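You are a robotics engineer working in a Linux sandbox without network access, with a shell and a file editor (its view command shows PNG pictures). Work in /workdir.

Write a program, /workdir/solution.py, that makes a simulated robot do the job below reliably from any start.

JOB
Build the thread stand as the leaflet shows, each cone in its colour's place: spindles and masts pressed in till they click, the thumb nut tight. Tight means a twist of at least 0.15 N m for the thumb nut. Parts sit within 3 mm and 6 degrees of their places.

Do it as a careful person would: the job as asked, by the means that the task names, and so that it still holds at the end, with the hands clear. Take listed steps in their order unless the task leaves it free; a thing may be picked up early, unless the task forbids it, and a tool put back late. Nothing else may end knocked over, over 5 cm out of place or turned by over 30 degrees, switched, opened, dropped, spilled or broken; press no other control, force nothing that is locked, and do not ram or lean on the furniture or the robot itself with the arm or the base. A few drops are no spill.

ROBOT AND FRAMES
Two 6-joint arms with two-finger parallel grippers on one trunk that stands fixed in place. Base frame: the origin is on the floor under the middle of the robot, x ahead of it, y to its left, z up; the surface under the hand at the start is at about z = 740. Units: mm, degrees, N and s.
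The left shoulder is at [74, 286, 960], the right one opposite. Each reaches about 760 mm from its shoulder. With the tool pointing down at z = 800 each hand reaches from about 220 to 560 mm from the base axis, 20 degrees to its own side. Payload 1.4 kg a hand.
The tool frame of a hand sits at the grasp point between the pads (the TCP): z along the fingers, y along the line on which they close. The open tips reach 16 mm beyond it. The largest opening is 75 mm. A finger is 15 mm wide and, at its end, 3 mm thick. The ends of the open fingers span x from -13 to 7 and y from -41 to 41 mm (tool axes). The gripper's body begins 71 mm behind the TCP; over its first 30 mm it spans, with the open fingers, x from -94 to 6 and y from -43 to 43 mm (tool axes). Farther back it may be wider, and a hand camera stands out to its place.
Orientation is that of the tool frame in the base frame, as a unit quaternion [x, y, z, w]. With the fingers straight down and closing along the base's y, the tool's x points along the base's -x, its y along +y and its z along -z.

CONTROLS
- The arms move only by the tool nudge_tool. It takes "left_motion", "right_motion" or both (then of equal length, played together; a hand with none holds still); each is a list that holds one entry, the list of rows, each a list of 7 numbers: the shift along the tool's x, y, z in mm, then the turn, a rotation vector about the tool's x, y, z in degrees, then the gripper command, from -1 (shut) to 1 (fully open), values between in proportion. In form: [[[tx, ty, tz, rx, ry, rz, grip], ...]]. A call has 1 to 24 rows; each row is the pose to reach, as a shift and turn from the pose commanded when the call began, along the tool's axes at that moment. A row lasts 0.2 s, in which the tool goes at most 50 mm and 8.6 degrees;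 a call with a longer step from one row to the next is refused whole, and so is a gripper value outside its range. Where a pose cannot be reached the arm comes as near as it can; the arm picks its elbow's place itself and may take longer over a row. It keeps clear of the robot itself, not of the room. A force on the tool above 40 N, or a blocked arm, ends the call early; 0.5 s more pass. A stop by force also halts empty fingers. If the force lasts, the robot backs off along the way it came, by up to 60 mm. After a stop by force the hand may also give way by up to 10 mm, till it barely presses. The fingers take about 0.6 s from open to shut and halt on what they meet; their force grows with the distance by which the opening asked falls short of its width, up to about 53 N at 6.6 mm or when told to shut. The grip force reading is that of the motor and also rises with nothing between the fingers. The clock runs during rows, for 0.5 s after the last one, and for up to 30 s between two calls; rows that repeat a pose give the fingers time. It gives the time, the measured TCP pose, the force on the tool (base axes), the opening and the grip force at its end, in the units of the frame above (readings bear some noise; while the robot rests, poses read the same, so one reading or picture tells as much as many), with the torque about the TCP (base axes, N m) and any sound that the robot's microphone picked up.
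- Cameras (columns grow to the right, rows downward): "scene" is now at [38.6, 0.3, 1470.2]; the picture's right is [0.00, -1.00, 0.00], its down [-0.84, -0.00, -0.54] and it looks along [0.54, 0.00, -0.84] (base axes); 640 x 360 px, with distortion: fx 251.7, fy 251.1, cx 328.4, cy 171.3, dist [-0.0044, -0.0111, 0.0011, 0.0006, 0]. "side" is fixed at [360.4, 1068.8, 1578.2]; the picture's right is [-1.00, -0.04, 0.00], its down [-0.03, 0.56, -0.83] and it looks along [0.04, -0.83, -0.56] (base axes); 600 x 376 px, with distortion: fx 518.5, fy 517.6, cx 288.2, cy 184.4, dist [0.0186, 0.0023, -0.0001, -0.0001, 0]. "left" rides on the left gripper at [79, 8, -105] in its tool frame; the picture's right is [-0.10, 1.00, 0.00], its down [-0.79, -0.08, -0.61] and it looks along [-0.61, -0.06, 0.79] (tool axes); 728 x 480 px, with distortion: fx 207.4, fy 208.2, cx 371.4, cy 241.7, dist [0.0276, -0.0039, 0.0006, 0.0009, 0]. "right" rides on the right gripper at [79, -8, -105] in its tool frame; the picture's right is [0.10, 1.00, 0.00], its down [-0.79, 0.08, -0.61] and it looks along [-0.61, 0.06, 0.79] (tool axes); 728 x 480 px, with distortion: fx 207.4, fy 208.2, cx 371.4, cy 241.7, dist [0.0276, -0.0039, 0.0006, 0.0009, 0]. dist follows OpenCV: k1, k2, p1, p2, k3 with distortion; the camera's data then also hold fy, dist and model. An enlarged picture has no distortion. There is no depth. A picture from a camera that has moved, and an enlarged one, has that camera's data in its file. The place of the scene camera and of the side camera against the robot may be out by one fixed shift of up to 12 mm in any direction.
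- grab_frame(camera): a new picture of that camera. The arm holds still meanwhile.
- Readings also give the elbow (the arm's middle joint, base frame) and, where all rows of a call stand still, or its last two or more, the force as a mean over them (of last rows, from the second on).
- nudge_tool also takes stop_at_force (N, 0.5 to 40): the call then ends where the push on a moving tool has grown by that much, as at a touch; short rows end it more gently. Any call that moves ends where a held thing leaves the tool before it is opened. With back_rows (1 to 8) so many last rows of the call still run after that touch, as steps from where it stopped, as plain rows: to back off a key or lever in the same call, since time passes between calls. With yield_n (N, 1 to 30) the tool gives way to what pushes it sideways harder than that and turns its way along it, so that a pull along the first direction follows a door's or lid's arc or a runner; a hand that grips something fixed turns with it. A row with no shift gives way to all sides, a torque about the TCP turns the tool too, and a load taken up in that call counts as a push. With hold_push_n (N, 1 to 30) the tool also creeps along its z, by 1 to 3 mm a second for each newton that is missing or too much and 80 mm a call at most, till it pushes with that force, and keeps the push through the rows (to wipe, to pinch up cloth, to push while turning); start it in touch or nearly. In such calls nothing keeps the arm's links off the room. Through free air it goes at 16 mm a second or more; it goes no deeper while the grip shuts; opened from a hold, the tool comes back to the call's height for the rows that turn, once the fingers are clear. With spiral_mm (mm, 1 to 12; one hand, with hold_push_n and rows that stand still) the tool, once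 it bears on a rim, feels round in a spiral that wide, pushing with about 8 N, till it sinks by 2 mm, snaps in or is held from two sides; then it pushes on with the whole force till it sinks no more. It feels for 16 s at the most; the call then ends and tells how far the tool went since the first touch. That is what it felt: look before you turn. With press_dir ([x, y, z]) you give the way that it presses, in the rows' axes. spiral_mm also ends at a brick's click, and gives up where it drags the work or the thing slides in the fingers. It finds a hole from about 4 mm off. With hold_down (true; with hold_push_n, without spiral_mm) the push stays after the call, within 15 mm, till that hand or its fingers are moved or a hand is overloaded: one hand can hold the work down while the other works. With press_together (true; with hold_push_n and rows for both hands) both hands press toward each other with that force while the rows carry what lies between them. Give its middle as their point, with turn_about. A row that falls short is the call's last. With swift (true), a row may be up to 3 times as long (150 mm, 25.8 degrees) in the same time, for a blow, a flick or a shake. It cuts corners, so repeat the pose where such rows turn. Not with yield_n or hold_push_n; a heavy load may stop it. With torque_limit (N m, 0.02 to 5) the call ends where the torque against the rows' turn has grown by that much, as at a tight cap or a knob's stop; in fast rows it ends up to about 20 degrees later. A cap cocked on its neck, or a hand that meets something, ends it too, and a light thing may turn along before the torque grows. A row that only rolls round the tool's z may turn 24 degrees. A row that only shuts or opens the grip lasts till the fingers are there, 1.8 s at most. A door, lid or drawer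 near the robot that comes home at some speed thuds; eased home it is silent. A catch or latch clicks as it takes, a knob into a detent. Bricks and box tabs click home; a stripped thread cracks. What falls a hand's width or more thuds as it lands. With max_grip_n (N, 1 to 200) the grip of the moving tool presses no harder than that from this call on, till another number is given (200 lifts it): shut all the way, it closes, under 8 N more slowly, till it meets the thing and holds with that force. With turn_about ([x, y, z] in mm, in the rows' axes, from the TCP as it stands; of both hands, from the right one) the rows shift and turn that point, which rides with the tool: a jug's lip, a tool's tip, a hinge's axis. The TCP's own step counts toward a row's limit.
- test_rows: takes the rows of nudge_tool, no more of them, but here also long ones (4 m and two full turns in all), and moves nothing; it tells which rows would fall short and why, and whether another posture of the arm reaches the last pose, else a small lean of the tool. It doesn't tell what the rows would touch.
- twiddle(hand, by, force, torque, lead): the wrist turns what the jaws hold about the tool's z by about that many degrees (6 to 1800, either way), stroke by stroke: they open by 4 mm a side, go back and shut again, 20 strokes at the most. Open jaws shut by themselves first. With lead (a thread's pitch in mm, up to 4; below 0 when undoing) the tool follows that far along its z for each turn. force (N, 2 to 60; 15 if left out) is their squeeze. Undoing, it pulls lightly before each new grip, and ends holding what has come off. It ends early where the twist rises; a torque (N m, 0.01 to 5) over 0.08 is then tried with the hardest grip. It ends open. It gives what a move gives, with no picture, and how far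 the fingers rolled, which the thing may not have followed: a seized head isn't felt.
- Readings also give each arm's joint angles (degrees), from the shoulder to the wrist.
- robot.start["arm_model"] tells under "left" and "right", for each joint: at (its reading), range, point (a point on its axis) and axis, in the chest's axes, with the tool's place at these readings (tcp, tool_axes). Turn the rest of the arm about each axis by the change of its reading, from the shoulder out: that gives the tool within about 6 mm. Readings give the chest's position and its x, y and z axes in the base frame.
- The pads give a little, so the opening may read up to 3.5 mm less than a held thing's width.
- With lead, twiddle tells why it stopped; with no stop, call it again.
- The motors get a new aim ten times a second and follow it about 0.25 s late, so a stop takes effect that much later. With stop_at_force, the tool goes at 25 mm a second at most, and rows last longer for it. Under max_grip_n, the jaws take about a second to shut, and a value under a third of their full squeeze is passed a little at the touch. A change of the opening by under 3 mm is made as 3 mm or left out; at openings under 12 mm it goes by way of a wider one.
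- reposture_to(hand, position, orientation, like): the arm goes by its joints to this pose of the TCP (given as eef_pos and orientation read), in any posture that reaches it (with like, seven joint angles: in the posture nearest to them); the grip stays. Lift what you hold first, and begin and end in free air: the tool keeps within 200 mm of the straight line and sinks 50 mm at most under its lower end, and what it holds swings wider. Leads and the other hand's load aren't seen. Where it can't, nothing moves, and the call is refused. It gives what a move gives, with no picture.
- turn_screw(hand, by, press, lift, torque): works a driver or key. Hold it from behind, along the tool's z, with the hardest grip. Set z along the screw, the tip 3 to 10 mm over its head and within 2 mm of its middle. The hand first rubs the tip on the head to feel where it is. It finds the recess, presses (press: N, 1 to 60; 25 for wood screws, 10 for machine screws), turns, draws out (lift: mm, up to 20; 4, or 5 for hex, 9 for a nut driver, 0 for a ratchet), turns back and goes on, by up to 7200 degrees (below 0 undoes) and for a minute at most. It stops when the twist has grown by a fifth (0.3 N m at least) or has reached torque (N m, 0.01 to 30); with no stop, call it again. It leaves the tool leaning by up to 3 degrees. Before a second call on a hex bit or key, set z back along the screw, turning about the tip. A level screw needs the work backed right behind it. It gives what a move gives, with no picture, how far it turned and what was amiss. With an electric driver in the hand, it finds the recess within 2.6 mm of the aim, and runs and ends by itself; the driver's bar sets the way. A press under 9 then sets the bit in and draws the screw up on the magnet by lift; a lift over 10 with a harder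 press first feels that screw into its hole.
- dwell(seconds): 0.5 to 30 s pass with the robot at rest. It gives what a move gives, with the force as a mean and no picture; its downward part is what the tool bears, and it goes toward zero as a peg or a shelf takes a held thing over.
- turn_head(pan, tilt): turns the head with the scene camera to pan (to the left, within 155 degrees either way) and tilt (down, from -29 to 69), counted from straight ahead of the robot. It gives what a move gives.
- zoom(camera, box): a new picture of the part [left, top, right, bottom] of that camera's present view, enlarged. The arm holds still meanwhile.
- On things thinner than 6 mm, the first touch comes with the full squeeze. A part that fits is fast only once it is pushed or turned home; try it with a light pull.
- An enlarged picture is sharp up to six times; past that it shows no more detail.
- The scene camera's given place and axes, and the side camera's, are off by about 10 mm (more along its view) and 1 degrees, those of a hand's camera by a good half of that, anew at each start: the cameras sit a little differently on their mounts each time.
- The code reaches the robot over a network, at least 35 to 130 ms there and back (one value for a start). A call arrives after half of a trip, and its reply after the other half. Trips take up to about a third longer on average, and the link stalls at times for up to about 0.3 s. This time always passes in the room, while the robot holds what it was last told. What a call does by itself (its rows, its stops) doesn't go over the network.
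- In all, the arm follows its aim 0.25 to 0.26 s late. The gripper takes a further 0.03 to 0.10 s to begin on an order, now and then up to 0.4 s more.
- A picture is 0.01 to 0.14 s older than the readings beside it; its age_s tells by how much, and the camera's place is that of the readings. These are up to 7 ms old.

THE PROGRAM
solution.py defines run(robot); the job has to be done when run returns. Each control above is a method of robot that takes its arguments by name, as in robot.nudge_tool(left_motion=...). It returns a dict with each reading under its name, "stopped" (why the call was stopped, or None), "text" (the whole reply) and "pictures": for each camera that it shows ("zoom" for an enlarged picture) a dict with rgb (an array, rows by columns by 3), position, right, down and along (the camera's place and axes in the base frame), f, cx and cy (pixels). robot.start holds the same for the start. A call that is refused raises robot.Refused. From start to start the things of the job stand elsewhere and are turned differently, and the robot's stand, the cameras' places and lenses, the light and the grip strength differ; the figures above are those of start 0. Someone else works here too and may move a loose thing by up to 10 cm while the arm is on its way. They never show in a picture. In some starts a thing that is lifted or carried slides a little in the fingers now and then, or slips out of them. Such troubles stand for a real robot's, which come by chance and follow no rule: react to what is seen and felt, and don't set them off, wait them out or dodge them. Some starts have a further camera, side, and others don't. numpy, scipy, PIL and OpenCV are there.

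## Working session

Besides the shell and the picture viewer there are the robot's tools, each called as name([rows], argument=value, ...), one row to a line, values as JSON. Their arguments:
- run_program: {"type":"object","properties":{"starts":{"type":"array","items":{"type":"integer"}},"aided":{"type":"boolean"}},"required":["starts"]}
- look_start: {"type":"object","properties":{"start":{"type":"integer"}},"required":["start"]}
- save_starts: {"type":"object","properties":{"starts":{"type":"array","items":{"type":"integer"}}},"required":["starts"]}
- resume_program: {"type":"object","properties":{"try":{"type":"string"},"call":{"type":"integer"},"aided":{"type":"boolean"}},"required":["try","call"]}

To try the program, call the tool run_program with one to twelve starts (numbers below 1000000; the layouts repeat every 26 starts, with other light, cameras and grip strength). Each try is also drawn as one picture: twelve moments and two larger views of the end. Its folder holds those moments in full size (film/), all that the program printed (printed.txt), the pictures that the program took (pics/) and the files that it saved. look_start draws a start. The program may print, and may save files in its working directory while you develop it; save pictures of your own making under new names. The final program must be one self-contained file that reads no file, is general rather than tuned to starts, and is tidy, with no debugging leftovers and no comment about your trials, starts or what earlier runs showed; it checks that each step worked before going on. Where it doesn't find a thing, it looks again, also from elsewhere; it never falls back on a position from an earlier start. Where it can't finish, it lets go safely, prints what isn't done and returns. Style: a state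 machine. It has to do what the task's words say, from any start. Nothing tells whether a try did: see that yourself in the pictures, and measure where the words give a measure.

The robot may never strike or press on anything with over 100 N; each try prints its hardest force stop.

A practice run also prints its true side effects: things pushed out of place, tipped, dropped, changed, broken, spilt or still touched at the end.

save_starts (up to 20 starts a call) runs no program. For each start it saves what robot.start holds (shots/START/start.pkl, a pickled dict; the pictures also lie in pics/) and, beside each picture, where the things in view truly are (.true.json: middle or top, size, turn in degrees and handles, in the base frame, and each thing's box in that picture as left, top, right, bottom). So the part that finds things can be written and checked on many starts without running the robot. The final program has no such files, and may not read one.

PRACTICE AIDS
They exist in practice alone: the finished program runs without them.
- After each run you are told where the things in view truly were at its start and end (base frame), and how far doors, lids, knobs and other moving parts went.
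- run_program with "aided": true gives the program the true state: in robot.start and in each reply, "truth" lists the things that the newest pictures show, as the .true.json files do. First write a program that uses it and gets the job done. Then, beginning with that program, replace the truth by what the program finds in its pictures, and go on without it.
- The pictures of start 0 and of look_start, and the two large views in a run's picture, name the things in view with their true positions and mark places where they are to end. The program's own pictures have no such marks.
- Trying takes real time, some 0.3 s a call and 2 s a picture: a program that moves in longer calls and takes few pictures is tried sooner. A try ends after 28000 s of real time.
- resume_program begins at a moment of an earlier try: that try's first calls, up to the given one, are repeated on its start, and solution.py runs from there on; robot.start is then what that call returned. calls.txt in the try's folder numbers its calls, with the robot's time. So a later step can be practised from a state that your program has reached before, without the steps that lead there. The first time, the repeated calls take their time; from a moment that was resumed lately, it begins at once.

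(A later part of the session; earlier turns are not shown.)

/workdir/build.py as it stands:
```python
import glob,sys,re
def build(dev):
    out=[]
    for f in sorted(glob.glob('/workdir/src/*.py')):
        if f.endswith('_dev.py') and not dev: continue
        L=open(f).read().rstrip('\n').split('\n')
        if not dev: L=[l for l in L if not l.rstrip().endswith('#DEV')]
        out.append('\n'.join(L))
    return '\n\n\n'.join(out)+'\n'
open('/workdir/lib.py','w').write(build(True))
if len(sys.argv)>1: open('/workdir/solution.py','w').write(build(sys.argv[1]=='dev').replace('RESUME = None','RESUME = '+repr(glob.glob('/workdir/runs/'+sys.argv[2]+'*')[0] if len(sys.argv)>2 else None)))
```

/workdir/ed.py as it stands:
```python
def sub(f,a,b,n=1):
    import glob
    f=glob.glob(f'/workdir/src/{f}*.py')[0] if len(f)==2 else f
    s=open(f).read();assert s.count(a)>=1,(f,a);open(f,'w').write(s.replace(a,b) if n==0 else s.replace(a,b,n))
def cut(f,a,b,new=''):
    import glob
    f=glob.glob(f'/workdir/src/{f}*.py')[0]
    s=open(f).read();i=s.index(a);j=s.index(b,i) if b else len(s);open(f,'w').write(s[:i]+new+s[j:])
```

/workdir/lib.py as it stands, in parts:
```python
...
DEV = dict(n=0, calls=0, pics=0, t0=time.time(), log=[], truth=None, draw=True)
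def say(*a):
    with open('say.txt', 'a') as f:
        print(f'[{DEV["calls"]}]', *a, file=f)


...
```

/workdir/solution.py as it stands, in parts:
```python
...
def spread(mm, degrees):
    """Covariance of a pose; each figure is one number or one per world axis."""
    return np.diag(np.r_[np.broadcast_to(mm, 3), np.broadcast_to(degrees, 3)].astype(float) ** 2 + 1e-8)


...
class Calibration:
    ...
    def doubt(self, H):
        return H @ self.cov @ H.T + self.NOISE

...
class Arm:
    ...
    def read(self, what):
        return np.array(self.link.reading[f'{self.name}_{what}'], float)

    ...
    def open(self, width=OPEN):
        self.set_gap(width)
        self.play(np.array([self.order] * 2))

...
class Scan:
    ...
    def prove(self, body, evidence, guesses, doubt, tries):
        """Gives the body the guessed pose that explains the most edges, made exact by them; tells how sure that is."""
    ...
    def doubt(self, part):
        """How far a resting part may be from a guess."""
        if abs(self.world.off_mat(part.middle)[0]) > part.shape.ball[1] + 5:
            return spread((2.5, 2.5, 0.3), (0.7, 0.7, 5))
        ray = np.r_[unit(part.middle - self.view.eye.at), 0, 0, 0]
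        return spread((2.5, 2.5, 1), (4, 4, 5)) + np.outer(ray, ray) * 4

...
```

```bash
cd /workdir && python3 - <<'EOF'
from ed import sub
sub('57','''            score = self.prove(part, evidence, guesses, lambda body: self.doubt(body) * leeway, 26 if size < 25 else 6)
''','''            score = self.prove(part, evidence, guesses, lambda p: self.doubt(p) * leeway ** 2, 26 if size < 25 else 6)
''')
sub('57','''lambda _: spread((3, 3, 0), (0, 0, 4)), 6)''','''lambda _: spread((3 * leeway, 3 * leeway, 0), (0, 0, 4)), 6)''')
EOF
python3 build.py; export OMP_NUM_THREADS=1 OPENBLAS_NUM_THREADS=1
(timeout 200 python3 tmp/d3.py plain 044_start249 044_start253 > tmp/a.txt 2>&1 &) ; timeout 200 python3 tmp/d3.py plain 044_start298 044_start260 > tmp/b.txt 2>&1; sleep 5; cat tmp/a.txt tmp/b.txt | sed -E 's/(\.[0-9]{2})[0-9]+/\1/g; s/\.0([],])/\1/g'
python3 build.py final && python3 tmp/unused.py; cp solution.py tmp/final_v4.py; diff tmp/final_v3.py solution.py | grep '^>' | awk '{ if (length($0)>128) print length($0), $0 }'; python3 -c "import ast;ast.parse(open('solution.py').read())"; grep -c "DEV\|say(" solution.py
```

```text
044_start249 missing [] odd [('holder', [699, 99, 762], -0.1, 0.93)] leaflet True 27
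044_start253 missing [] odd [('holder', [682, 190, 749], 1, 0.87)] leaflet True 20
044_start298 missing [] odd [('holder', [661, 134, 757], -0.1, 0.92), ('holder', [395, 262, 749], 1, 0.87)] leaflet True 58
044_start260 missing [] odd [] leaflet True 17
0
```

run_program(starts=[249,253,300,301,302,303,304,305,306,307,308,309])

```text
start 249: the program ran to its end; ended at 1547 s after 834 calls; force stops 0; side effects: none; picture: runs/045_start249/film.png
truly, at the start (base frame, mm): cone dish middle [530.0, 320.0, 754.0], turned -90.0 degrees; cone holder middle [720.0, 122.0, 754.0], turned 102.0 degrees; navy thread cone middle [534.0, 140.0, 801.0], turned -64.0 degrees; cone dish middle [526.0, 412.0, 745.0], turned -18.0 degrees; cone holder middle [679.0, 20.0, 771.0], turned 117.0 degrees; pink thread cone middle [571.0, 234.0, 801.0], turned -161.0 degrees; cone dish middle [383.0, -50.0, 754.0], turned 13.0 degrees; cone holder middle [457.0, 61.0, 771.0], turned -156.0 degrees; yellow thread cone middle [785.0, 242.0, 792.0], turned 3.0 degrees; thread guide middle [655.0, -364.0, 757.0], turned 24.0 degrees; spacer collar middle [430.0, -415.0, 761.0], turned -90.0 degrees; spindle middle [430.0, -240.0, 802.0], turned -90.0 degrees; spindle middle [430.0, -295.0, 802.0], turned -90.0 degrees; spindle middle [430.0, -350.0, 802.0], turned -90.0 degrees; black mast middle [505.0, -250.0, 818.0], turned -90.0 degrees; silver mast middle [505.0, -325.0, 826.0], turned -90.0 degrees
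truly, at the end (base frame, mm): cone dish middle [551.0, -135.0, 774.0], turned -113.0 degrees; cone holder middle [549.0, -135.0, 795.0], turned 33.0 degrees; navy thread cone middle [550.0, 35.0, 825.0], turned -75.0 degrees; cone dish middle [550.0, -51.0, 774.0], turned -46.0 degrees; cone holder middle [551.0, 35.0, 795.0], turned 141.0 degrees; pink thread cone middle [550.0, -53.0, 825.0], turned 166.0 degrees; cone dish middle [551.0, 35.0, 774.0], turned 40.0 degrees; cone holder middle [550.0, -50.0, 795.0], turned -148.0 degrees; yellow thread cone middle [549.0, -134.0, 825.0], turned 1.0 degrees; thread guide middle [585.0, -49.0, 1002.0], turned -92.0 degrees; spacer collar middle [617.0, -51.0, 1014.0], turned -53.0 degrees; spindle middle [550.0, -50.0, 805.0], turned -81.0 degrees; spindle middle [550.0, 35.0, 805.0], turned -62.0 degrees; spindle middle [550.0, -135.0, 805.0], turned -58.0 degrees; black mast middle [617.0, -50.0, 838.0], turned -90.0 degrees; silver mast middle [617.0, -50.0, 956.0], turned -90.0 degrees
Trying again, because the holder lies otherwise than planned for.
Trying again, because the left arm was stopped: stopped in row 6 (left hand): the held thing left the tool; the commanded pose is now the measured one.
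The thread stand is built, and its nut is tight at 0.33 N m.

start 253: the program ran to its end; ended at 1538 s after 849 calls; force stops 0; side effects: none; picture: runs/045_start253/film.png
truly, at the start (base frame, mm): cone dish middle [787.0, 347.0, 745.0], turned -162.0 degrees; cone holder middle [610.0, 307.0, 771.0], turned -158.0 degrees; navy thread cone middle [544.0, 243.0, 801.0], turned -2.0 degrees; cone dish middle [543.0, 151.0, 754.0], turned -51.0 degrees; cone holder middle [672.0, 179.0, 771.0], turned 89.0 degrees; pink thread cone middle [417.0, -63.0, 801.0], turned 165.0 degrees; cone dish middle [457.0, 55.0, 754.0], turned 168.0 degrees; cone holder middle [449.0, 257.0, 771.0], turned 67.0 degrees; yellow thread cone middle [457.0, 413.0, 792.0], turned -6.0 degrees; thread guide middle [640.0, -357.0, 757.0], turned 162.0 degrees; spacer collar middle [430.0, -415.0, 761.0], turned -90.0 degrees; spindle middle [430.0, -240.0, 802.0], turned -90.0 degrees; spindle middle [430.0, -295.0, 802.0], turned -90.0 degrees; spindle middle [430.0, -350.0, 802.0], turned -90.0 degrees; black mast middle [505.0, -250.0, 818.0], turned -90.0 degrees; silver mast middle [505.0, -325.0, 826.0], turned -90.0 degrees
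truly, at the end (base frame, mm): cone dish middle [549.0, -135.0, 774.0], turned 149.0 degrees; cone holder middle [549.0, -135.0, 795.0], turned 169.0 degrees; navy thread cone middle [551.0, 34.0, 825.0], turned -23.0 degrees; cone dish middle [549.0, -51.0, 774.0], turned -55.0 degrees; cone holder middle [549.0, -51.0, 795.0], turned 144.0 degrees; pink thread cone middle [549.0, -52.0, 825.0], turned -59.0 degrees; cone dish middle [550.0, 35.0, 774.0], turned 170.0 degrees; cone holder middle [550.0, 35.0, 795.0], turned 58.0 degrees; yellow thread cone middle [549.0, -134.0, 825.0], turned -45.0 degrees; thread guide middle [584.0, -48.0, 1002.0], turned -93.0 degrees; spacer collar middle [616.0, -51.0, 1014.0], turned -57.0 degrees; spindle middle [549.0, -50.0, 805.0], turned -82.0 degrees; spindle middle [549.0, -135.0, 805.0], turned -70.0 degrees; spindle middle [549.0, 35.0, 805.0], turned -29.0 degrees; black mast middle [616.0, -50.0, 838.0], turned -90.0 degrees; silver mast middle [616.0, -50.0, 956.0], turned -91.0 degrees
The thread stand is built, and its nut is tight at 0.37 N m.

start 300: the program ran to its end; ended at 1468 s after 760 calls; force stops 0; side effects: none; picture: runs/045_start300/film.png
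truly, at the start (base frame, mm): cone dish middle [430.0, 186.0, 754.0], turned 170.0 degrees; cone holder middle [395.0, 274.0, 771.0], turned 58.0 degrees; navy thread cone middle [465.0, 10.0, 801.0], turned 179.0 degrees; cone dish middle [517.0, 377.0, 753.0], turned -6.0 degrees; cone holder middle [379.0, 53.0, 771.0], turned -123.0 degrees; pink thread cone middle [674.0, 142.0, 801.0], turned -148.0 degrees; cone dish middle [609.0, 287.0, 754.0], turned 95.0 degrees; cone holder middle [441.0, -127.0, 771.0], turned -112.0 degrees; yellow thread cone middle [786.0, 356.0, 762.0], turned -104.0 degrees; thread guide middle [657.0, -368.0, 757.0], turned -163.0 degrees; spacer collar middle [430.0, -415.0, 761.0], turned -90.0 degrees; spindle middle [430.0, -240.0, 802.0], turned -90.0 degrees; spindle middle [430.0, -295.0, 802.0], turned -90.0 degrees; spindle middle [430.0, -350.0, 802.0], turned -90.0 degrees; black mast middle [505.0, -250.0, 818.0], turned -90.0 degrees; silver mast middle [505.0, -325.0, 826.0], turned -90.0 degrees
truly, at the end (base frame, mm): cone dish middle [551.0, 36.0, 774.0], turned 120.0 degrees; cone holder middle [550.0, -135.0, 795.0], turned 22.0 degrees; navy thread cone middle [550.0, 38.0, 825.0], turned -172.0 degrees; cone dish middle [549.0, -134.0, 774.0], turned -87.0 degrees; cone holder middle [549.0, -50.0, 795.0], turned -146.0 degrees; pink thread cone middle [549.0, -48.0, 825.0], turned -147.0 degrees; cone dish middle [550.0, -49.0, 774.0], turned 95.0 degrees; cone holder middle [550.0, 36.0, 795.0], turned -87.0 degrees; yellow thread cone middle [550.0, -134.0, 825.0], turned -123.0 degrees; thread guide middle [585.0, -48.0, 1002.0], turned -93.0 degrees; spacer collar middle [617.0, -50.0, 1014.0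], turned -56.0 degrees; spindle middle [550.0, -50.0, 805.0], turned -81.0 degrees; spindle middle [550.0, 35.0, 805.0], turned -60.0 degrees; spindle middle [550.0, -135.0, 805.0], turned -60.0 degrees; black mast middle [617.0, -50.0, 838.0], turned -90.0 degrees; silver mast middle [617.0, -50.0, 956.0], turned -90.0 degrees
Trying again, because the cone lies otherwise than planned for.
The thread stand is built, and its nut is tight at 0.34 N m.

start 301: the program ran to its end; ended at 1476 s after 811 calls; force stops 0; side effects: none; picture: runs/045_start301/film.png
truly, at the start (base frame, mm): cone dish middle [530.0, 320.0, 754.0], turned -90.0 degrees; cone holder middle [720.0, 122.0, 754.0], turned 102.0 degrees; navy thread cone middle [534.0, 140.0, 801.0], turned -64.0 degrees; cone dish middle [526.0, 412.0, 745.0], turned -18.0 degrees; cone holder middle [679.0, 20.0, 771.0], turned 117.0 degrees; pink thread cone middle [571.0, 234.0, 801.0], turned -161.0 degrees; cone dish middle [383.0, -50.0, 754.0], turned 13.0 degrees; cone holder middle [457.0, 61.0, 771.0], turned -156.0 degrees; yellow thread cone middle [785.0, 242.0, 792.0], turned 3.0 degrees; thread guide middle [655.0, -364.0, 757.0], turned 24.0 degrees; spacer collar middle [430.0, -415.0, 761.0], turned -90.0 degrees; spindle middle [430.0, -240.0, 802.0], turned -90.0 degrees; spindle middle [430.0, -295.0, 802.0], turned -90.0 degrees; spindle middle [430.0, -350.0, 802.0], turned -90.0 degrees; black mast middle [505.0, -250.0, 818.0], turned -90.0 degrees; silver mast middle [505.0, -325.0, 826.0], turned -90.0 degrees
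truly, at the end (base frame, mm): cone dish middle [550.0, -134.0, 774.0], turned -109.0 degrees; cone holder middle [551.0, -135.0, 795.0], turned 33.0 degrees; navy thread cone middle [552.0, 36.0, 825.0], turned -73.0 degrees; cone dish middle [551.0, 34.0, 774.0], turned -47.0 degrees; cone holder middle [551.0, 35.0, 795.0], turned 136.0 degrees; pink thread cone middle [550.0, -51.0, 825.0], turned 168.0 degrees; cone dish middle [550.0, -50.0, 774.0], turned -6.0 degrees; cone holder middle [550.0, -50.0, 795.0], turned -148.0 degrees; yellow thread cone middle [551.0, -133.0, 825.0], turned -15.0 degrees; thread guide middle [655.0, -364.0, 757.0], turned 24.0 degrees; spacer collar middle [415.0, 413.0, 744.0], turned 43.0 degrees; spindle middle [550.0, -50.0, 805.0], turned -80.0 degrees; spindle middle [550.0, 35.0, 805.0], turned -60.0 degrees; spindle middle [550.0, -135.0, 805.0], turned -60.0 degrees; black mast middle [617.0, -50.0, 838.0], turned -90.0 degrees; silver mast middle [617.0, -50.0, 956.0], turned -90.0 degrees
Trying again, because the dish does not go into its place.
Trying again, because the holder lies otherwise than planned for.
Trying again, because no free way for the right arm.
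Trying again, because no free way for the right arm.
Stopped because no free way for the right arm.
Not fitted: guide, collar, nut. The nut is not tight.

start 302: the program ran to its end; ended at 1321 s after 704 calls; force stops 0; side effects: none; picture: runs/045_start302/film.png
truly, at the start (base frame, mm): cone dish middle [496.0, 193.0, 754.0], turned -69.0 degrees; cone holder middle [392.0, 138.0, 771.0], turned -16.0 degrees; navy thread cone middle [756.0, 245.0, 792.0], turned 82.0 degrees; cone dish middle [389.0, 38.0, 754.0], turned -99.0 degrees; cone holder middle [361.0, 316.0, 771.0], turned -17.0 degrees; pink thread cone middle [584.0, 367.0, 792.0], turned -169.0 degrees; cone dish middle [375.0, -128.0, 754.0], turned 108.0 degrees; cone holder middle [484.0, 303.0, 771.0], turned 156.0 degrees; yellow thread cone middle [586.0, 146.0, 801.0], turned -76.0 degrees; thread guide middle [600.0, -472.0, 757.0], turned 134.0 degrees; spacer collar middle [380.0, -465.0, 761.0], turned -90.0 degrees; spindle middle [380.0, -290.0, 802.0], turned -90.0 degrees; spindle middle [380.0, -345.0, 802.0], turned -90.0 degrees; spindle middle [380.0, -400.0, 802.0], turned -90.0 degrees; black mast middle [455.0, -300.0, 818.0], turned -90.0 degrees; silver mast middle [455.0, -375.0, 826.0], turned -90.0 degrees
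truly, at the end (base frame, mm): cone dish middle [500.0, -185.0, 774.0], turned -121.0 degrees; cone holder middle [499.0, -100.0, 795.0], turned -65.0 degrees; navy thread cone middle [499.0, -15.0, 825.0], turned 62.0 degrees; cone dish middle [500.0, -101.0, 774.0], turned -118.0 degrees; pink thread cone middle [499.0, -99.0, 825.0], turned -53.0 degrees; cone dish middle [501.0, -14.0, 774.0], turned 118.0 degrees; yellow thread cone middle [502.0, -186.0, 825.0], turned -100.0 degrees; thread guide middle [535.0, -99.0, 1002.0], turned -92.0 degrees; spacer collar middle [568.0, -101.0, 1014.0], turned -24.0 degrees; spindle middle [500.0, -185.0, 805.0], turned -68.0 degrees; spindle middle [500.0, -15.0, 805.0], turned -50.0 degrees; spindle middle [500.0, -100.0, 805.0], turned -50.0 degrees; black mast middle [567.0, -100.0, 838.0], turned -90.0 degrees; silver mast middle [567.0, -100.0, 956.0], turned -90.0 degrees; thumb nut middle [567.0, -100.0, 1025.0], turned 60.0 degrees; coiled strap middle [411.0, 481.0, 749.0], turned 90.0 degrees
Trying again, because the left arm was stopped: stopped in row 13 (left hand): the held thing left the tool; the commanded pose is now the measured one.
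Trying again, because the nut does not go into its place.
The thread stand is built, and its nut is tight at 0.36 N m.

start 303: the program ran to its end; ended at 1392 s after 779 calls; force stops 0; side effects: none; picture: runs/045_start303/film.png
truly, at the start (base frame, mm): cone dish middle [749.0, 260.0, 745.0], turned 19.0 degrees; cone holder middle [665.0, 223.0, 762.0], turned -171.0 degrees; navy thread cone middle [486.0, 231.0, 801.0], turned 57.0 degrees; cone dish middle [403.0, -40.0, 754.0], turned -89.0 degrees; cone holder middle [345.0, 391.0, 766.0], turned -96.0 degrees; pink thread cone middle [452.0, 360.0, 801.0], turned 42.0 degrees; cone dish middle [515.0, 136.0, 754.0], turned -89.0 degrees; cone holder middle [368.0, 123.0, 771.0], turned -160.0 degrees; yellow thread cone middle [600.0, 446.0, 792.0], turned -153.0 degrees; thread guide middle [587.0, -400.0, 757.0], turned 113.0 degrees; spacer collar middle [380.0, -415.0, 761.0], turned -90.0 degrees; spindle middle [380.0, -240.0, 802.0], turned -90.0 degrees; spindle middle [380.0, -295.0, 802.0], turned -90.0 degrees; spindle middle [380.0, -350.0, 802.0], turned -90.0 degrees; black mast middle [455.0, -250.0, 818.0], turned -90.0 degrees; silver mast middle [455.0, -325.0, 826.0], turned -90.0 degrees
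truly, at the end (base frame, mm): cone dish middle [500.0, -135.0, 774.0], turned -36.0 degrees; cone holder middle [500.0, 36.0, 795.0], turned 172.0 degrees; navy thread cone middle [501.0, 36.0, 825.0], turned 37.0 degrees; cone dish middle [499.0, -49.0, 774.0], turned -68.0 degrees; pink thread cone middle [500.0, -50.0, 825.0], turned -9.0 degrees; cone dish middle [499.0, 35.0, 774.0], turned -87.0 degrees; cone holder middle [499.0, -50.0, 795.0], turned 170.0 degrees; yellow thread cone middle [499.0, -134.0, 825.0], turned 176.0 degrees; thread guide middle [535.0, -49.0, 1002.0], turned -92.0 degrees; spacer collar middle [568.0, -51.0, 1014.0], turned -85.0 degrees; spindle middle [500.0, -50.0, 805.0], turned -59.0 degrees; spindle middle [500.0, -135.0, 805.0], turned -70.0 degrees; spindle middle [500.0, 35.0, 805.0], turned -62.0 degrees; black mast middle [567.0, -50.0, 838.0], turned -90.0 degrees; silver mast middle [567.0, -50.0, 956.0], turned -90.0 degrees; thumb nut middle [567.0, -50.0, 1025.0], turned 23.0 degrees
Trying again, because the dish is not where it was last seen.
Trying again, because the holder lies otherwise than planned for.
The thread stand is built, and its nut is tight at 0.34 N m.

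start 304: the program ran to its end; ended at 1372 s after 780 calls; force stops 0; side effects: none; picture: runs/045_start304/film.png
truly, at the start (base frame, mm): cone dish middle [508.0, 259.0, 754.0], turned 75.0 degrees; cone holder middle [357.0, 199.0, 771.0], turned -38.0 degrees; navy thread cone middle [373.0, 36.0, 801.0], turned -10.0 degrees; cone dish middle [492.0, 400.0, 745.0], turned 0.0 degrees; cone holder middle [329.0, 362.0, 771.0], turned 139.0 degrees; pink thread cone middle [640.0, 85.0, 801.0], turned 5.0 degrees; cone dish middle [480.0, 144.0, 754.0], turned -90.0 degrees; cone holder middle [581.0, 233.0, 771.0], turned 60.0 degrees; yellow thread cone middle [605.0, 364.0, 801.0], turned 178.0 degrees; thread guide middle [604.0, -445.0, 757.0], turned -115.0 degrees; spacer collar middle [380.0, -415.0, 761.0], turned -90.0 degrees; spindle middle [380.0, -240.0, 802.0], turned -90.0 degrees; spindle middle [380.0, -295.0, 802.0], turned -90.0 degrees; spindle middle [380.0, -350.0, 802.0], turned -90.0 degrees; black mast middle [455.0, -250.0, 818.0], turned -90.0 degrees; silver mast middle [455.0, -325.0, 826.0], turned -90.0 degrees
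truly, at the end (base frame, mm): cone dish middle [500.0, -50.0, 774.0], turned 73.0 degrees; cone holder middle [500.0, -50.0, 795.0], turned -92.0 degrees; navy thread cone middle [500.0, 35.0, 825.0], turned -2.0 degrees; cone dish middle [501.0, -135.0, 774.0], turned -82.0 degrees; cone holder middle [500.0, -135.0, 795.0], turned 36.0 degrees; pink thread cone middle [501.0, -51.0, 825.0], turned -25.0 degrees; cone dish middle [500.0, 36.0, 774.0], turned -89.0 degrees; cone holder middle [500.0, 36.0, 795.0], turned 54.0 degrees; yellow thread cone middle [501.0, -134.0, 825.0], turned 160.0 degrees; thread guide middle [650.0, -304.0, 751.0], turned 100.0 degrees; spacer collar middle [447.0, 410.0, 744.0], turned 32.0 degrees; spindle middle [500.0, -50.0, 805.0], turned -69.0 degrees; spindle middle [500.0, -135.0, 805.0], turned -70.0 degrees; spindle middle [500.0, 35.0, 805.0], turned -49.0 degrees; black mast middle [567.0, -50.0, 838.0], turned -90.0 degrees; silver mast middle [567.0, -50.0, 956.0], turned -90.0 degrees
Trying again, because the dish lies otherwise than planned for.
Trying again, because the right arm was stopped: stopped in row 5 (right hand): the held thing left the tool; the commanded pose is now the measured one.
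Trying again, because the right arm was stopped: stopped in row 8 (right hand): the held thing left the tool; the commanded pose is now the measured one.
Trying again, because the guide does not go into its place.
Trying again, because the guide does not go into its place.
Trying again, because the guide does not go into its place.
Trying again, because the right arm was stopped: stopped in row 7 (right hand): the held thing left the tool; the commanded pose is now the measured one.
Stopped because the right arm was stopped: stopped in row 7 (right hand): the held thing left the tool; the commanded pose is now the measured one.
Not fitted: guide, collar, nut. The nut is not tight.

start 305: the program ran to its end; ended at 1458 s after 842 calls; force stops 0; side effects: none; picture: runs/045_start305/film.png
truly, at the start (base frame, mm): cone dish middle [787.0, 347.0, 745.0], turned -162.0 degrees; cone holder middle [610.0, 307.0, 771.0], turned -158.0 degrees; navy thread cone middle [544.0, 243.0, 801.0], turned -2.0 degrees; cone dish middle [543.0, 151.0, 754.0], turned -51.0 degrees; cone holder middle [672.0, 179.0, 771.0], turned 89.0 degrees; pink thread cone middle [417.0, -63.0, 801.0], turned 165.0 degrees; cone dish middle [457.0, 55.0, 754.0], turned 168.0 degrees; cone holder middle [449.0, 257.0, 771.0], turned 67.0 degrees; yellow thread cone middle [457.0, 413.0, 792.0], turned -6.0 degrees; thread guide middle [640.0, -357.0, 757.0], turned 162.0 degrees; spacer collar middle [430.0, -415.0, 761.0], turned -90.0 degrees; spindle middle [430.0, -240.0, 802.0], turned -90.0 degrees; spindle middle [430.0, -295.0, 802.0], turned -90.0 degrees; spindle middle [430.0, -350.0, 802.0], turned -90.0 degrees; black mast middle [505.0, -250.0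, 818.0], turned -90.0 degrees; silver mast middle [505.0, -325.0, 826.0], turned -90.0 degrees
truly, at the end (base frame, mm): cone dish middle [549.0, -135.0, 774.0], turned -144.0 degrees; cone holder middle [549.0, -135.0, 795.0], turned 168.0 degrees; navy thread cone middle [549.0, 34.0, 825.0], turned -21.0 degrees; cone dish middle [550.0, 35.0, 774.0], turned -60.0 degrees; cone holder middle [550.0, -50.0, 795.0], turned 67.0 degrees; pink thread cone middle [551.0, -50.0, 825.0], turned 176.0 degrees; cone dish middle [550.0, -50.0, 774.0], turned 169.0 degrees; cone holder middle [549.0, 35.0, 795.0], turned 58.0 degrees; yellow thread cone middle [550.0, -137.0, 825.0], turned -55.0 degrees; thread guide middle [585.0, -49.0, 1002.0], turned -93.0 degrees; spindle middle [549.0, -50.0, 805.0], turned -73.0 degrees; spindle middle [549.0, -135.0, 805.0], turned -72.0 degrees; spindle middle [550.0, 35.0, 805.0], turned -30.0 degrees; black mast middle [616.0, -50.0, 838.0], turned -90.0 degrees; silver mast middle [616.0, -50.0, 956.0], turned -90.0 degrees; thumb nut middle [616.0, -50.0, 1025.0], turned -83.0 degrees
Trying again, because the dish is not where it was last seen.
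The thread stand is built, and its nut is tight at 0.43 N m.

start 306: the program ran to its end; ended at 1244 s after 679 calls; force stops 0; side effects: none; picture: runs/045_start306/film.png
truly, at the start (base frame, mm): cone dish middle [431.0, 439.0, 745.0], turned -92.0 degrees; cone holder middle [725.0, 297.0, 762.0], turned -102.0 degrees; navy thread cone middle [629.0, 164.0, 801.0], turned 144.0 degrees; cone dish middle [387.0, 67.0, 754.0], turned 57.0 degrees; cone holder middle [522.0, 409.0, 762.0], turned -42.0 degrees; pink thread cone middle [465.0, 303.0, 801.0], turned 150.0 degrees; cone dish middle [407.0, -96.0, 754.0], turned 65.0 degrees; cone holder middle [508.0, 215.0, 771.0], turned -1.0 degrees; yellow thread cone middle [571.0, 303.0, 801.0], turned 118.0 degrees; thread guide middle [615.0, -402.0, 757.0], turned 162.0 degrees; spacer collar middle [380.0, -415.0, 761.0], turned -90.0 degrees; spindle middle [380.0, -240.0, 802.0], turned -90.0 degrees; spindle middle [380.0, -295.0, 802.0], turned -90.0 degrees; spindle middle [380.0, -350.0, 802.0], turned -90.0 degrees; black mast middle [455.0, -250.0, 818.0], turned -90.0 degrees; silver mast middle [455.0, -325.0, 826.0], turned -90.0 degrees
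truly, at the end (base frame, mm): cone dish middle [500.0, -135.0, 774.0], turned -127.0 degrees; cone holder middle [499.0, -135.0, 795.0], turned -105.0 degrees; navy thread cone middle [498.0, 35.0, 825.0], turned 128.0 degrees; cone dish middle [500.0, -50.0, 774.0], turned 28.0 degrees; cone holder middle [500.0, -50.0, 795.0], turned -78.0 degrees; pink thread cone middle [498.0, -49.0, 825.0], turned 112.0 degrees; cone dish middle [499.0, 36.0, 774.0], turned 75.0 degrees; cone holder middle [499.0, 35.0, 795.0], turned -32.0 degrees; yellow thread cone middle [498.0, -134.0, 825.0], turned 107.0 degrees; thread guide middle [535.0, -50.0, 1002.0], turned -92.0 degrees; spacer collar middle [567.0, -51.0, 1014.0], turned -43.0 degrees; spindle middle [500.0, -50.0, 805.0], turned -59.0 degrees; spindle middle [499.0, -135.0, 805.0], turned -82.0 degrees; spindle middle [500.0, 35.0, 805.0], turned -53.0 degrees; black mast middle [567.0, -50.0, 838.0], turned -90.0 degrees; silver mast middle [567.0, -50.0, 956.0], turned -90.0 degrees
Trying again, because the cone lies otherwise than planned for.
The thread stand is built, and its nut is tight at 0.35 N m.

start 307: the program ran to its end; ended at 1192 s after 637 calls; force stops 0; side effects: none; picture: runs/045_start307/film.png
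truly, at the start (base frame, mm): cone dish middle [490.0, 227.0, 754.0], turned 96.0 degrees; cone holder middle [384.0, 287.0, 771.0], turned 33.0 degrees; navy thread cone middle [361.0, 78.0, 801.0], turned -35.0 degrees; cone dish middle [612.0, 344.0, 750.0], turned 177.0 degrees; cone holder middle [557.0, 79.0, 771.0], turned 69.0 degrees; pink thread cone middle [349.0, -21.0, 801.0], turned -72.0 degrees; cone dish middle [512.0, 353.0, 745.0], turned -108.0 degrees; cone holder middle [459.0, 152.0, 771.0], turned -112.0 degrees; yellow thread cone middle [382.0, 176.0, 801.0], turned 174.0 degrees; thread guide middle [626.0, -425.0, 757.0], turned -176.0 degrees; spacer collar middle [380.0, -465.0, 761.0], turned -90.0 degrees; spindle middle [380.0, -290.0, 802.0], turned -90.0 degrees; spindle middle [380.0, -345.0, 802.0], turned -90.0 degrees; spindle middle [380.0, -400.0, 802.0], turned -90.0 degrees; black mast middle [455.0, -300.0, 818.0], turned -90.0 degrees; silver mast middle [455.0, -375.0, 826.0], turned -90.0 degrees
truly, at the end (base frame, mm): cone dish middle [499.0, -15.0, 774.0], turned 55.0 degrees; cone holder middle [500.0, -185.0, 795.0], turned -45.0 degrees; navy thread cone middle [499.0, -15.0, 825.0], turned -75.0 degrees; cone dish middle [499.0, -101.0, 774.0], turned 88.0 degrees; cone holder middle [499.0, -100.0, 795.0], turned 31.0 degrees; pink thread cone middle [499.0, -100.0, 825.0], turned -62.0 degrees; cone dish middle [499.0, -184.0, 774.0], turned 164.0 degrees; cone holder middle [499.0, -15.0, 795.0], turned -146.0 degrees; yellow thread cone middle [499.0, -185.0, 825.0], turned 123.0 degrees; thread guide middle [535.0, -99.0, 1002.0], turned -92.0 degrees; spacer collar middle [567.0, -101.0, 1014.0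], turned -34.0 degrees; spindle middle [500.0, -185.0, 805.0], turned -89.0 degrees; spindle middle [499.0, -15.0, 805.0], turned -60.0 degrees; spindle middle [500.0, -100.0, 805.0], turned -50.0 degrees; black mast middle [567.0, -100.0, 838.0], turned -90.0 degrees; silver mast middle [566.0, -100.0, 956.0], turned -90.0 degrees
The thread stand is built, and its nut is tight at 0.45 N m.

start 308: the program ran to its end; ended at 1505 s after 848 calls; force stops 0; side effects: none; picture: runs/045_start308/film.png
truly, at the start (base frame, mm): cone dish middle [456.0, 430.0, 752.0], turned 77.0 degrees; cone holder middle [659.0, 495.0, 762.0], turned -154.0 degrees; navy thread cone middle [578.0, 294.0, 801.0], turned -23.0 degrees; cone dish middle [754.0, 338.0, 745.0], turned -155.0 degrees; cone holder middle [423.0, 17.0, 771.0], turned -128.0 degrees; pink thread cone middle [659.0, 190.0, 801.0], turned -135.0 degrees; cone dish middle [392.0, -97.0, 754.0], turned 117.0 degrees; cone holder middle [383.0, 128.0, 771.0], turned -9.0 degrees; yellow thread cone middle [550.0, 208.0, 801.0], turned 79.0 degrees; thread guide middle [653.0, -275.0, 757.0], turned -2.0 degrees; spacer collar middle [430.0, -365.0, 761.0], turned -90.0 degrees; spindle middle [430.0, -190.0, 802.0], turned -90.0 degrees; spindle middle [430.0, -245.0, 802.0], turned -90.0 degrees; spindle middle [430.0, -300.0, 802.0], turned -90.0 degrees; black mast middle [505.0, -200.0, 818.0], turned -90.0 degrees; silver mast middle [505.0, -275.0, 826.0], turned -90.0 degrees
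truly, at the end (base frame, mm): cone dish middle [521.0, 86.0, 774.0], turned -14.0 degrees; cone holder middle [520.0, 1.0, 795.0], turned 157.0 degrees; navy thread cone middle [519.0, 86.0, 825.0], turned -44.0 degrees; cone dish middle [518.0, -84.0, 774.0], turned -117.0 degrees; cone holder middle [521.0, 86.0, 795.0], turned -127.0 degrees; pink thread cone middle [521.0, 1.0, 825.0], turned -175.0 degrees; cone dish middle [520.0, 0.0, 774.0], turned 145.0 degrees; cone holder middle [518.0, -84.0, 795.0], turned -26.0 degrees; yellow thread cone middle [517.0, -84.0, 825.0], turned 79.0 degrees; thread guide middle [555.0, 0.0, 1002.0], turned -92.0 degrees; spacer collar middle [587.0, -1.0, 1014.0], turned -54.0 degrees; spindle middle [520.0, 1.0, 805.0], turned -72.0 degrees; spindle middle [522.0, 86.0, 805.0], turned -52.0 degrees; spindle middle [518.0, -84.0, 805.0], turned -71.0 degrees; black mast middle [587.0, 0.0, 838.0], turned -90.0 degrees; silver mast middle [587.0, 0.0, 956.0], turned -90.0 degrees
Trying again, because the grip on the dish missed.
Trying again, because the dish lies otherwise than planned for.
The thread stand is built, and its nut is tight at 0.41 N m.

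start 309: the program ran to its end; ended at 1276 s after 657 calls; force stops 0; side effects: none; picture: runs/045_start309/film.png
truly, at the start (base frame, mm): cone dish middle [385.0, 439.0, 745.0], turned 107.0 degrees; cone holder middle [478.0, 410.0, 762.0], turned -176.0 degrees; navy thread cone middle [473.0, 144.0, 801.0], turned 166.0 degrees; cone dish middle [329.0, 300.0, 754.0], turned -58.0 degrees; cone holder middle [380.0, 53.0, 771.0], turned 10.0 degrees; pink thread cone middle [396.0, -70.0, 801.0], turned -15.0 degrees; cone dish middle [669.0, 231.0, 750.0], turned -71.0 degrees; cone holder middle [643.0, 140.0, 771.0], turned 137.0 degrees; yellow thread cone middle [605.0, 367.0, 801.0], turned 128.0 degrees; thread guide middle [578.0, -340.0, 757.0], turned -90.0 degrees; spacer collar middle [380.0, -415.0, 761.0], turned -90.0 degrees; spindle middle [380.0, -240.0, 802.0], turned -90.0 degrees; spindle middle [380.0, -295.0, 802.0], turned -90.0 degrees; spindle middle [380.0, -350.0, 802.0], turned -90.0 degrees; black mast middle [455.0, -250.0, 818.0], turned -90.0 degrees; silver mast middle [455.0, -325.0, 826.0], turned -90.0 degrees
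truly, at the end (base frame, mm): cone dish middle [500.0, -50.0, 774.0], turned 77.0 degrees; cone holder middle [500.0, 35.0, 795.0], turned 146.0 degrees; navy thread cone middle [499.0, 36.0, 825.0], turned 155.0 degrees; cone dish middle [499.0, -135.0, 774.0], turned -118.0 degrees; cone holder middle [500.0, -50.0, 795.0], turned -14.0 degrees; pink thread cone middle [501.0, -50.0, 825.0], turned -8.0 degrees; cone dish middle [499.0, 35.0, 774.0], turned -83.0 degrees; cone holder middle [499.0, -135.0, 795.0], turned 90.0 degrees; yellow thread cone middle [500.0, -134.0, 825.0], turned 96.0 degrees; thread guide middle [535.0, -49.0, 1002.0], turned -92.0 degrees; spacer collar middle [567.0, -51.0, 1014.0], turned -51.0 degrees; spindle middle [500.0, -50.0, 805.0], turned -59.0 degrees; spindle middle [499.0, -135.0, 805.0], turned -71.0 degrees; spindle middle [500.0, 35.0, 805.0], turned -50.0 degrees; black mast middle [567.0, -50.0, 838.0], turned -90.0 degrees; silver mast middle [567.0, -50.0, 956.0], turned -91.0 degrees
The thread stand is built, and its nut is tight at 0.45 N m.
```

```bash
cd /workdir && cat src/55_plan.py
```

```text
# ---------------------------------------------------------------- choosing grips

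def lying(foot_radius, top_radius, length):
    """The pose of a tapered part on its side."""
    slope = np.degrees(np.arctan2(foot_radius - top_radius, length))
    return frame(about(1, 90 + slope), (0, 0, foot_radius * np.cos(np.radians(slope))))


def capsized(height):
    return frame(about(1, 180), (0, 0, height))


class Kind:
    """How parts of one kind are held, how they may rest, and how they go into their places.

    A hold is a point on the part, the bearing from which the fingers come, the part's width there,
    the point between the fingers that meets it, and a price.
    """

    def __init__(self, name, turn, holds, pitch, force, rests, lead, within,
                 free=99.0, level=0.0, near=3.5, drop=0.0, proud=0.0, snaps=False):
        self.name = name
        self.spins = spin(np.arange(0, 360, turn))
        self.round = turn < 90
        self.holds, self.pitch, self.force, self.rests = holds, pitch, force, rests
        self.lead, self.within, self.free, self.level, self.near = lead, within, free, level, near
        self.drop, self.proud, self.snaps = drop, proud, snaps

    def grips(self):
        """Tool poses in the part's axes, their widths and their prices."""
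        part, found = [Body(self.name, np.eye(4))], []
        for point, azimuth, width, pad, price in self.holds:
            pitch = self.pitch + np.arange(-180, 180, 7.5)
            R = aimed(azimuth, pitch)
            tools = frame(R, np.subtract(point, R @ np.array(pad, float)))
            finger = FINGER_BALLS + (0, width / 2 + 7, 0, 0)
            balls = np.vstack([finger, finger * (1, -1, 1, 1), PALM_BALLS, (84, 0, -111, 28)])
            free = clearance(apply(tools, balls[:, :3]), balls[:, 3], part) > 1
            prices = price + np.minimum(((pitch - self.pitch) / 22) ** 2, 5)
            found += [(t, width, p) for t, p in zip(tools[free], prices[free])]
        return tuple(np.array(x) for x in zip(*found))


FLAT = np.eye(4)
DEEP, MIDWAY, TIP = (-2, 0, 2), (0, 0, 7), (2, 0, 11)
GUIDE_HOLDS = [(point, azimuth + way, width, pad, price) for way in (0, 180) for point, azimuth, width, pad, price in (
    ((0, 0, 11), 0, 23.5, MIDWAY, 0), ((-30, 0, 8), 0, 15.2, TIP, 1.5),
    ((-SOCKET_X, -30, 8), 90, 18, TIP, 2.5), ((-SOCKET_X, 30, 8), 90, 18, TIP, 2.5))]
KINDS = {kind.name: kind for kind in (
    Kind('base', 360, [((SOCKET_X, 0, 36), 0, 31, MIDWAY, 0)], pitch=50, force=200, rests=[FLAT], lead=0, within=2.0),
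    Kind('spindle', 10, [((0, 0, 52), 0, 8, DEEP, 0), ((0, 0, 52), 0, 8, (3, 0, 13), 3)],
         pitch=50, force=200, rests=[frame(about(1, 92), (0, 0, 7.3))], lead=14, within=1.1, level=2, snaps=True),
    Kind('dish', 10, [((0, 0, 8.5), 0, 58, TIP, 0), ((-7, 0, 8.5), 0, 57, TIP, 4), ((0, 0, 3), 0, 58, TIP, 12)],
         pitch=45, force=20, rests=[FLAT, capsized(11), lying(29, 29, 11)], lead=86, within=2.0, free=2.5, near=1.0),
    Kind('holder', 11.25, [((0, 0, 32), 0, 29, DEEP, 0), ((0, 0, 30), 0, 28, MIDWAY, 1.5), ((0, 0, 28), 0, 28, TIP, 5)],
         pitch=45, force=40, rests=[FLAT, lying(15.9, 12.6, 40), capsized(45)], lead=82, within=1.5, near=20, drop=24),
    Kind('cone', 10, [((0, 0, 72), 0, 44, DEEP, 0), ((0, 0, 55), 0, 47, DEEP, 1), ((0, 0, 86), 0, 42, MIDWAY, 2),
                      ((0, 0, 60), 0, 46, TIP, 4), ((0, 0, 20), 0, 53, (1, 0, 9), 6)],
         pitch=40, force=25, rests=[FLAT, lying(27.9, 19.6, 96)], lead=82, within=2.5, free=0, near=10, drop=6),
    Kind('black mast', 90, [((0, 0, 118), 0, 18, DEEP, 0), ((0, 0, 122), 0, 18, MIDWAY, 1), ((0, 0, 80), 0, 18, TIP, 3)],
         pitch=42, force=200, rests=[frame(about(1, 90), (0, 0, 9))], lead=22.5, within=1.0, level=2, snaps=True),
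    Kind('silver mast', 90, [((0, 0, 55), 0, 16, DEEP, 0), ((0, 0, 80), 0, 16, DEEP, 1), ((0, 0, 65), 0, 16, TIP, 3)],
         pitch=42, force=200, rests=[frame(about(1, 90), (0, 0, 8))], lead=22.5, within=1.0, level=2, snaps=True),
    Kind('guide', 360, GUIDE_HOLDS,
         pitch=45, force=40, rests=[FLAT, frame(about(1, 184), (0, 0, 15.8))], lead=37, within=1.0, near=2, proud=1),
    Kind('collar', 10, [((0, 0, 5.5), 0, 22, TIP, 0), ((0, 0, 6), 0, 22, (3, 0, 13), 2)],
         pitch=45, force=25, rests=[FLAT, lying(11, 11, 8)], lead=20.5, within=0.7, near=4, drop=6, proud=2),
    Kind('nut', 10, [((0, 0, 10.5), 0, 25, (1, 0, 9), 0), ((0, 0, 6), 0, 25, TIP, 12)],
         pitch=45, force=25, rests=[FLAT, lying(12.3, 12.3, 14), capsized(14)], lead=12.5, within=0.7,
         level=7.5, near=2.5, proud=8),
)}


def opening(width, play=22):
    return min(OPEN, width + play)


class Reach:
    """One checked way to hold a part at a site: by which arm and grip, how wide open, and from where the hand comes."""

    def __init__(self, arm, grip, width, gap, tool, standoff, drop=0.0, price=0.0):
        self.arm, self.grip, self.width, self.gap, self.tool = arm, grip, width, gap, tool
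        self.standoff, self.drop, self.price = standoff, drop, price


class Site:
    """A pose of a part, and the price of each way (arm and grip) to hold it there.

    The part leaves or enters the site straight from above. A part in a hand keeps its present grip.
    """

    def __init__(self, world, part, pose, lift=0.0, drop=0.0):
        self.world, self.part, self.pose, self.drop = world, part, pose, drop
        self.rise = EZ * (max(lift, 10) + 10)
        kind = KINDS[part.kind]
        self.grips, self.widths, prices = kind.grips
        holder = next((arm for arm in world.arms if arm.load is part), None)
        if holder:
            self.grips, self.widths, prices = (inv(part.pose) @ holder.tool.pose)[None], [holder.gap + 1], np.zeros(1)
        self.tools = pose @ kind.spins @ self.grips[:, None]
        self.prices = np.concatenate([self.estimate(arm) + (prices[:, None] / 2 if holder in (None, arm) else np.inf)
                                      for arm in world.arms])
        self.price = self.prices.min(1)
        self.reaches = {}

    def estimate(self, arm):
        tools = self.tools
        outward = unit((self.pose[:3, 3] - arm.root) * (1, 1, 0))
        likely = ((tools[..., 2, 2] < 0.05) & (np.abs(tools[..., 2, 1]) < 0.62) & (tools[..., :3, 2] @ outward > -0.6)
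                  & (apply(tools, arm.model.mount()[:3, 3])[..., 2] > TABLE_TOP + 12))
        prices = np.full(tools.shape[:2], np.inf)
        if likely.any():
            q = arm.model.solve(np.stack([tools[likely], moved(tools[likely], self.rise)]))
            room = slack(q).min(0)
            price = (8 / (np.maximum(room, 0) + 2) + ((q[0, :, 4] - 90) / 60) ** 2 + (q[0, :, 5] / 130) ** 2
                     + (tools[likely][:, 2, 1] / 0.4) ** 2 + (np.maximum(36 - q[1, :, 2], 0) / 8) ** 2)
            prices[likely] = np.where(room > 0, price, np.inf)
        for tool in arm.missed:
            prices += 10 * (norm(tools[..., :3, 3] - tool[:3, 3], axis=-1) + angle(tools[..., :3, 2], tool[:3, 2]) / 2 < 18)
        return prices

    def check(self, way):
        """Looks for a free approach for this way of holding, and settles its price."""
        arm, grip = self.world.arms[way // len(self.grips)], way % len(self.grips)
        spins = [k for k in np.argsort(self.prices[way]) if np.isfinite(self.prices[way, k])][:14]
        best = None
        for k in spins:
            if best and self.prices[way, k] >= best.price:
                break
            reach = self.approach(arm, grip, self.tools[grip, k], self.prices[way, k])
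            if reach and (not best or reach.price < best.price):
                best = reach
        self.reaches[way] = best
        self.price[way] = best.price if best else np.inf

    def best(self):
        """The cheapest way that has a free approach, or None."""
        while np.isfinite(self.price.min()) and self.price.argmin() not in self.reaches:
            self.check(self.price.argmin())
        return self.reaches.get(self.price.argmin())

    def approach(self, arm, grip, tool, price):
        width = self.widths[grip]
        rest = self.world.obstacles(arm, [self.part])
        floors = [b for b in rest if b.kind in ('table', 'mat', 'base')]
        rest = [b for b in rest if b not in floors and b.kind != 'clutter']

        def room(tools, gap, extra=()):
            q = arm.model.solve(np.array(tools))
            if slack(q).min() < 0:
                return -1.0
            balls = arm.balls(q, gap)
            if clearance(*balls, floors).min() < 0.4:
                return -1.0
            return clearance(*balls, [*rest, *extra]).min()

        way_up = room([moved(tool, self.rise * t) for t in (0.5, 1)], width)
        for play, drop in itertools.product((22, 12), np.arange(0, self.drop + 1, 3)) if way_up > 1.5 else ():
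            low, gap = moved(tool, unit(self.rise) * drop), opening(width, play)
            around = room([low], gap)
            if around > 1.5:
                break
        else:
            return None
        itself = [Body(self.part.kind, self.pose)]
        for standoff in (-45 * tool[:3, 2], 40 * unit(EZ - tool[:3, 2]), 40 * EZ, -45 * unit(tool[:3, 2] * (1, 1, 0))):
            way_in = room([moved(low, standoff * t) for t in (0.25, 0.5, 0.75, 1)], gap, itself)
            if way_in > 1.5:
                centres, radii = arm.balls(arm.model.solve(np.array([low, moved(low, standoff / 2)])), gap)
                bulk = slice(2 * len(FINGER_BALLS), None)
                brush = 2 * max(4 - clearance(centres, radii, self.world.clutter).min(), 0)
                graze = max(8 - clearance(centres[:, bulk], radii[bulk], [self.world.base]).min(), 0)
                price += 6 / min(way_up, around, way_in) + drop / 8 + brush + graze + (22 - play) / 4
                return Reach(arm, self.grips[grip], width, gap, tool, standoff, drop, price)
        return None


def cheapest_chain(sites):
    """The ways and sites that take a part from the first site to the second; None if there are none."""
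    count = len(sites)
    for _ in range(900):
        prices = np.array([site.price for site in sites]) + 4
        graph = np.full((count + prices.shape[1],) * 2, np.inf)
        graph[:count, count:], graph[count:, :count] = prices, prices.T
        length, after = dijkstra(graph, indices=1, return_predecessors=True)
        if not np.isfinite(length[0]):
            return None
        chain = [0]
        while chain[-1] != 1:
            chain.append(after[chain[-1]])
        links = [(sites[min(pair)], max(pair) - count) for pair in zip(chain, chain[1:])]
        unchecked = [(site, way) for site, way in links if way not in site.reaches]
        if not unchecked:
            return [(site, site.reaches[way]) for site, way in links]
        for site, way in unchecked:
            site.check(way)
    return None


def spare_sites(world, part, may_lie=False):
    """Free places within easy reach where the part could be put down for a new grip; if it may, also on its side."""
    kind, draw = KINDS[part.kind], world.dice.uniform
    others = [b for b in world.things() if b not in (part, world.mat)]
    front = world.mat.at[0] - MAT_HALF[0]
    poses = [pose for pose in part.onward if clearance(apply(pose, part.shape.beads)[None], 0.0, others)[0] > 8]
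    may_lie = may_lie or part.axis[2] < 0.9 or kind.snaps
    for rest in [rest for rest in kind.rests if rest is FLAT or (may_lie and abs(rest[2, 2]) < 0.5)]:
        spots = np.c_[draw(front + 25, 620, 700), draw(-560, 560, 700), np.full(700, MAT_TOP)]
        tried = frame(about(2, draw(0, 360, 700)), spots) @ frame(p=-apply(rest, part.shape.ball[0]) * (1, 1, 0)) @ rest
        beads = apply(tried, part.shape.beads)
        beyond = world.off_mat(beads)[0]
        tried[beyond.min(1) > 0, 2, 3] -= MAT_TOP - TABLE_TOP
        beside = (beyond.min(1) > 12) & (beyond.max(1) < 130) & (beads[..., 0].min(1) > front + 5)
        flat = (beyond.max(1) < -5) | beside
        room = clearance(beads, 0.0, others, 60.0)
        distance = norm(np.abs(spots[:, :2]) - ROOT[:2], axis=1)
        order = np.argsort(np.abs(distance - 380) / 4 - room + draw(0, 25, 700))
        share = 14 if kind.round and rest is FLAT else 90
        poses += [tried[k] for k in order if flat[k] and room[k] > 14][:share]
    return [Site(world, part, pose, drop=6 if part.parent else 0) for pose in poses]


def seat_site(world, part, seat):
    kind = KINDS[part.kind]
    return Site(world, part, seat.pose, kind.lead, kind.drop)


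class Move:
    """A part's next move: how it is taken, and where and how it is put. Without a seat it is only put down."""

    def __init__(self, part, chain, seat):
        self.part = part
        (self.source, self.taking), (self.target, self.putting) = chain[:2]
        self.seat = seat if len(chain) == 2 else None
        self.price = sum(reach.price + 4 for _, reach in chain)
        self.onward = [site.pose for site, _ in chain[3:-1:2]]
        self.attempts = 0


def plan(world, parts, seat):
    """The cheapest move that brings one of the parts to the seat, or nearer to it; None if there is none."""
    ends = [[Site(world, part, part.pose, part.sunk), seat_site(world, part, seat)] for part in parts if part.name == seat.name]
    moves = []
    for spare in (False, True):
        for source, target in ends:
            if source.best() and not any(spare and move.price < 21 for move in moves):
                chain = cheapest_chain([source, target] + (spare_sites(world, source.part) if spare else []))
                moves += [Move(source.part, chain, seat)] if chain else []
    return min(moves, key=lambda move: move.price, default=None)


def plan_clearing(world, parts):
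    """A move that takes away a loose neighbour which keeps the hands from one of these parts, or None."""
    for part in parts:
        for neighbour in sorted(world.loose(), key=lambda p: norm(p.middle - part.middle))[1:4]:
            without = copy.copy(world)
            without.parts = [p for p in world.parts if p is not neighbour]
            if not Site(without, part, part.pose, part.sunk).best():
                continue
            source = Site(world, neighbour, neighbour.pose, neighbour.sunk)
            for site in spare_sites(world, neighbour):
                chain = norm(site.pose[:3, 3] - part.middle) > 150 and cheapest_chain([source, site])
                if chain:
                    return Move(neighbour, chain, None)
    return None
```

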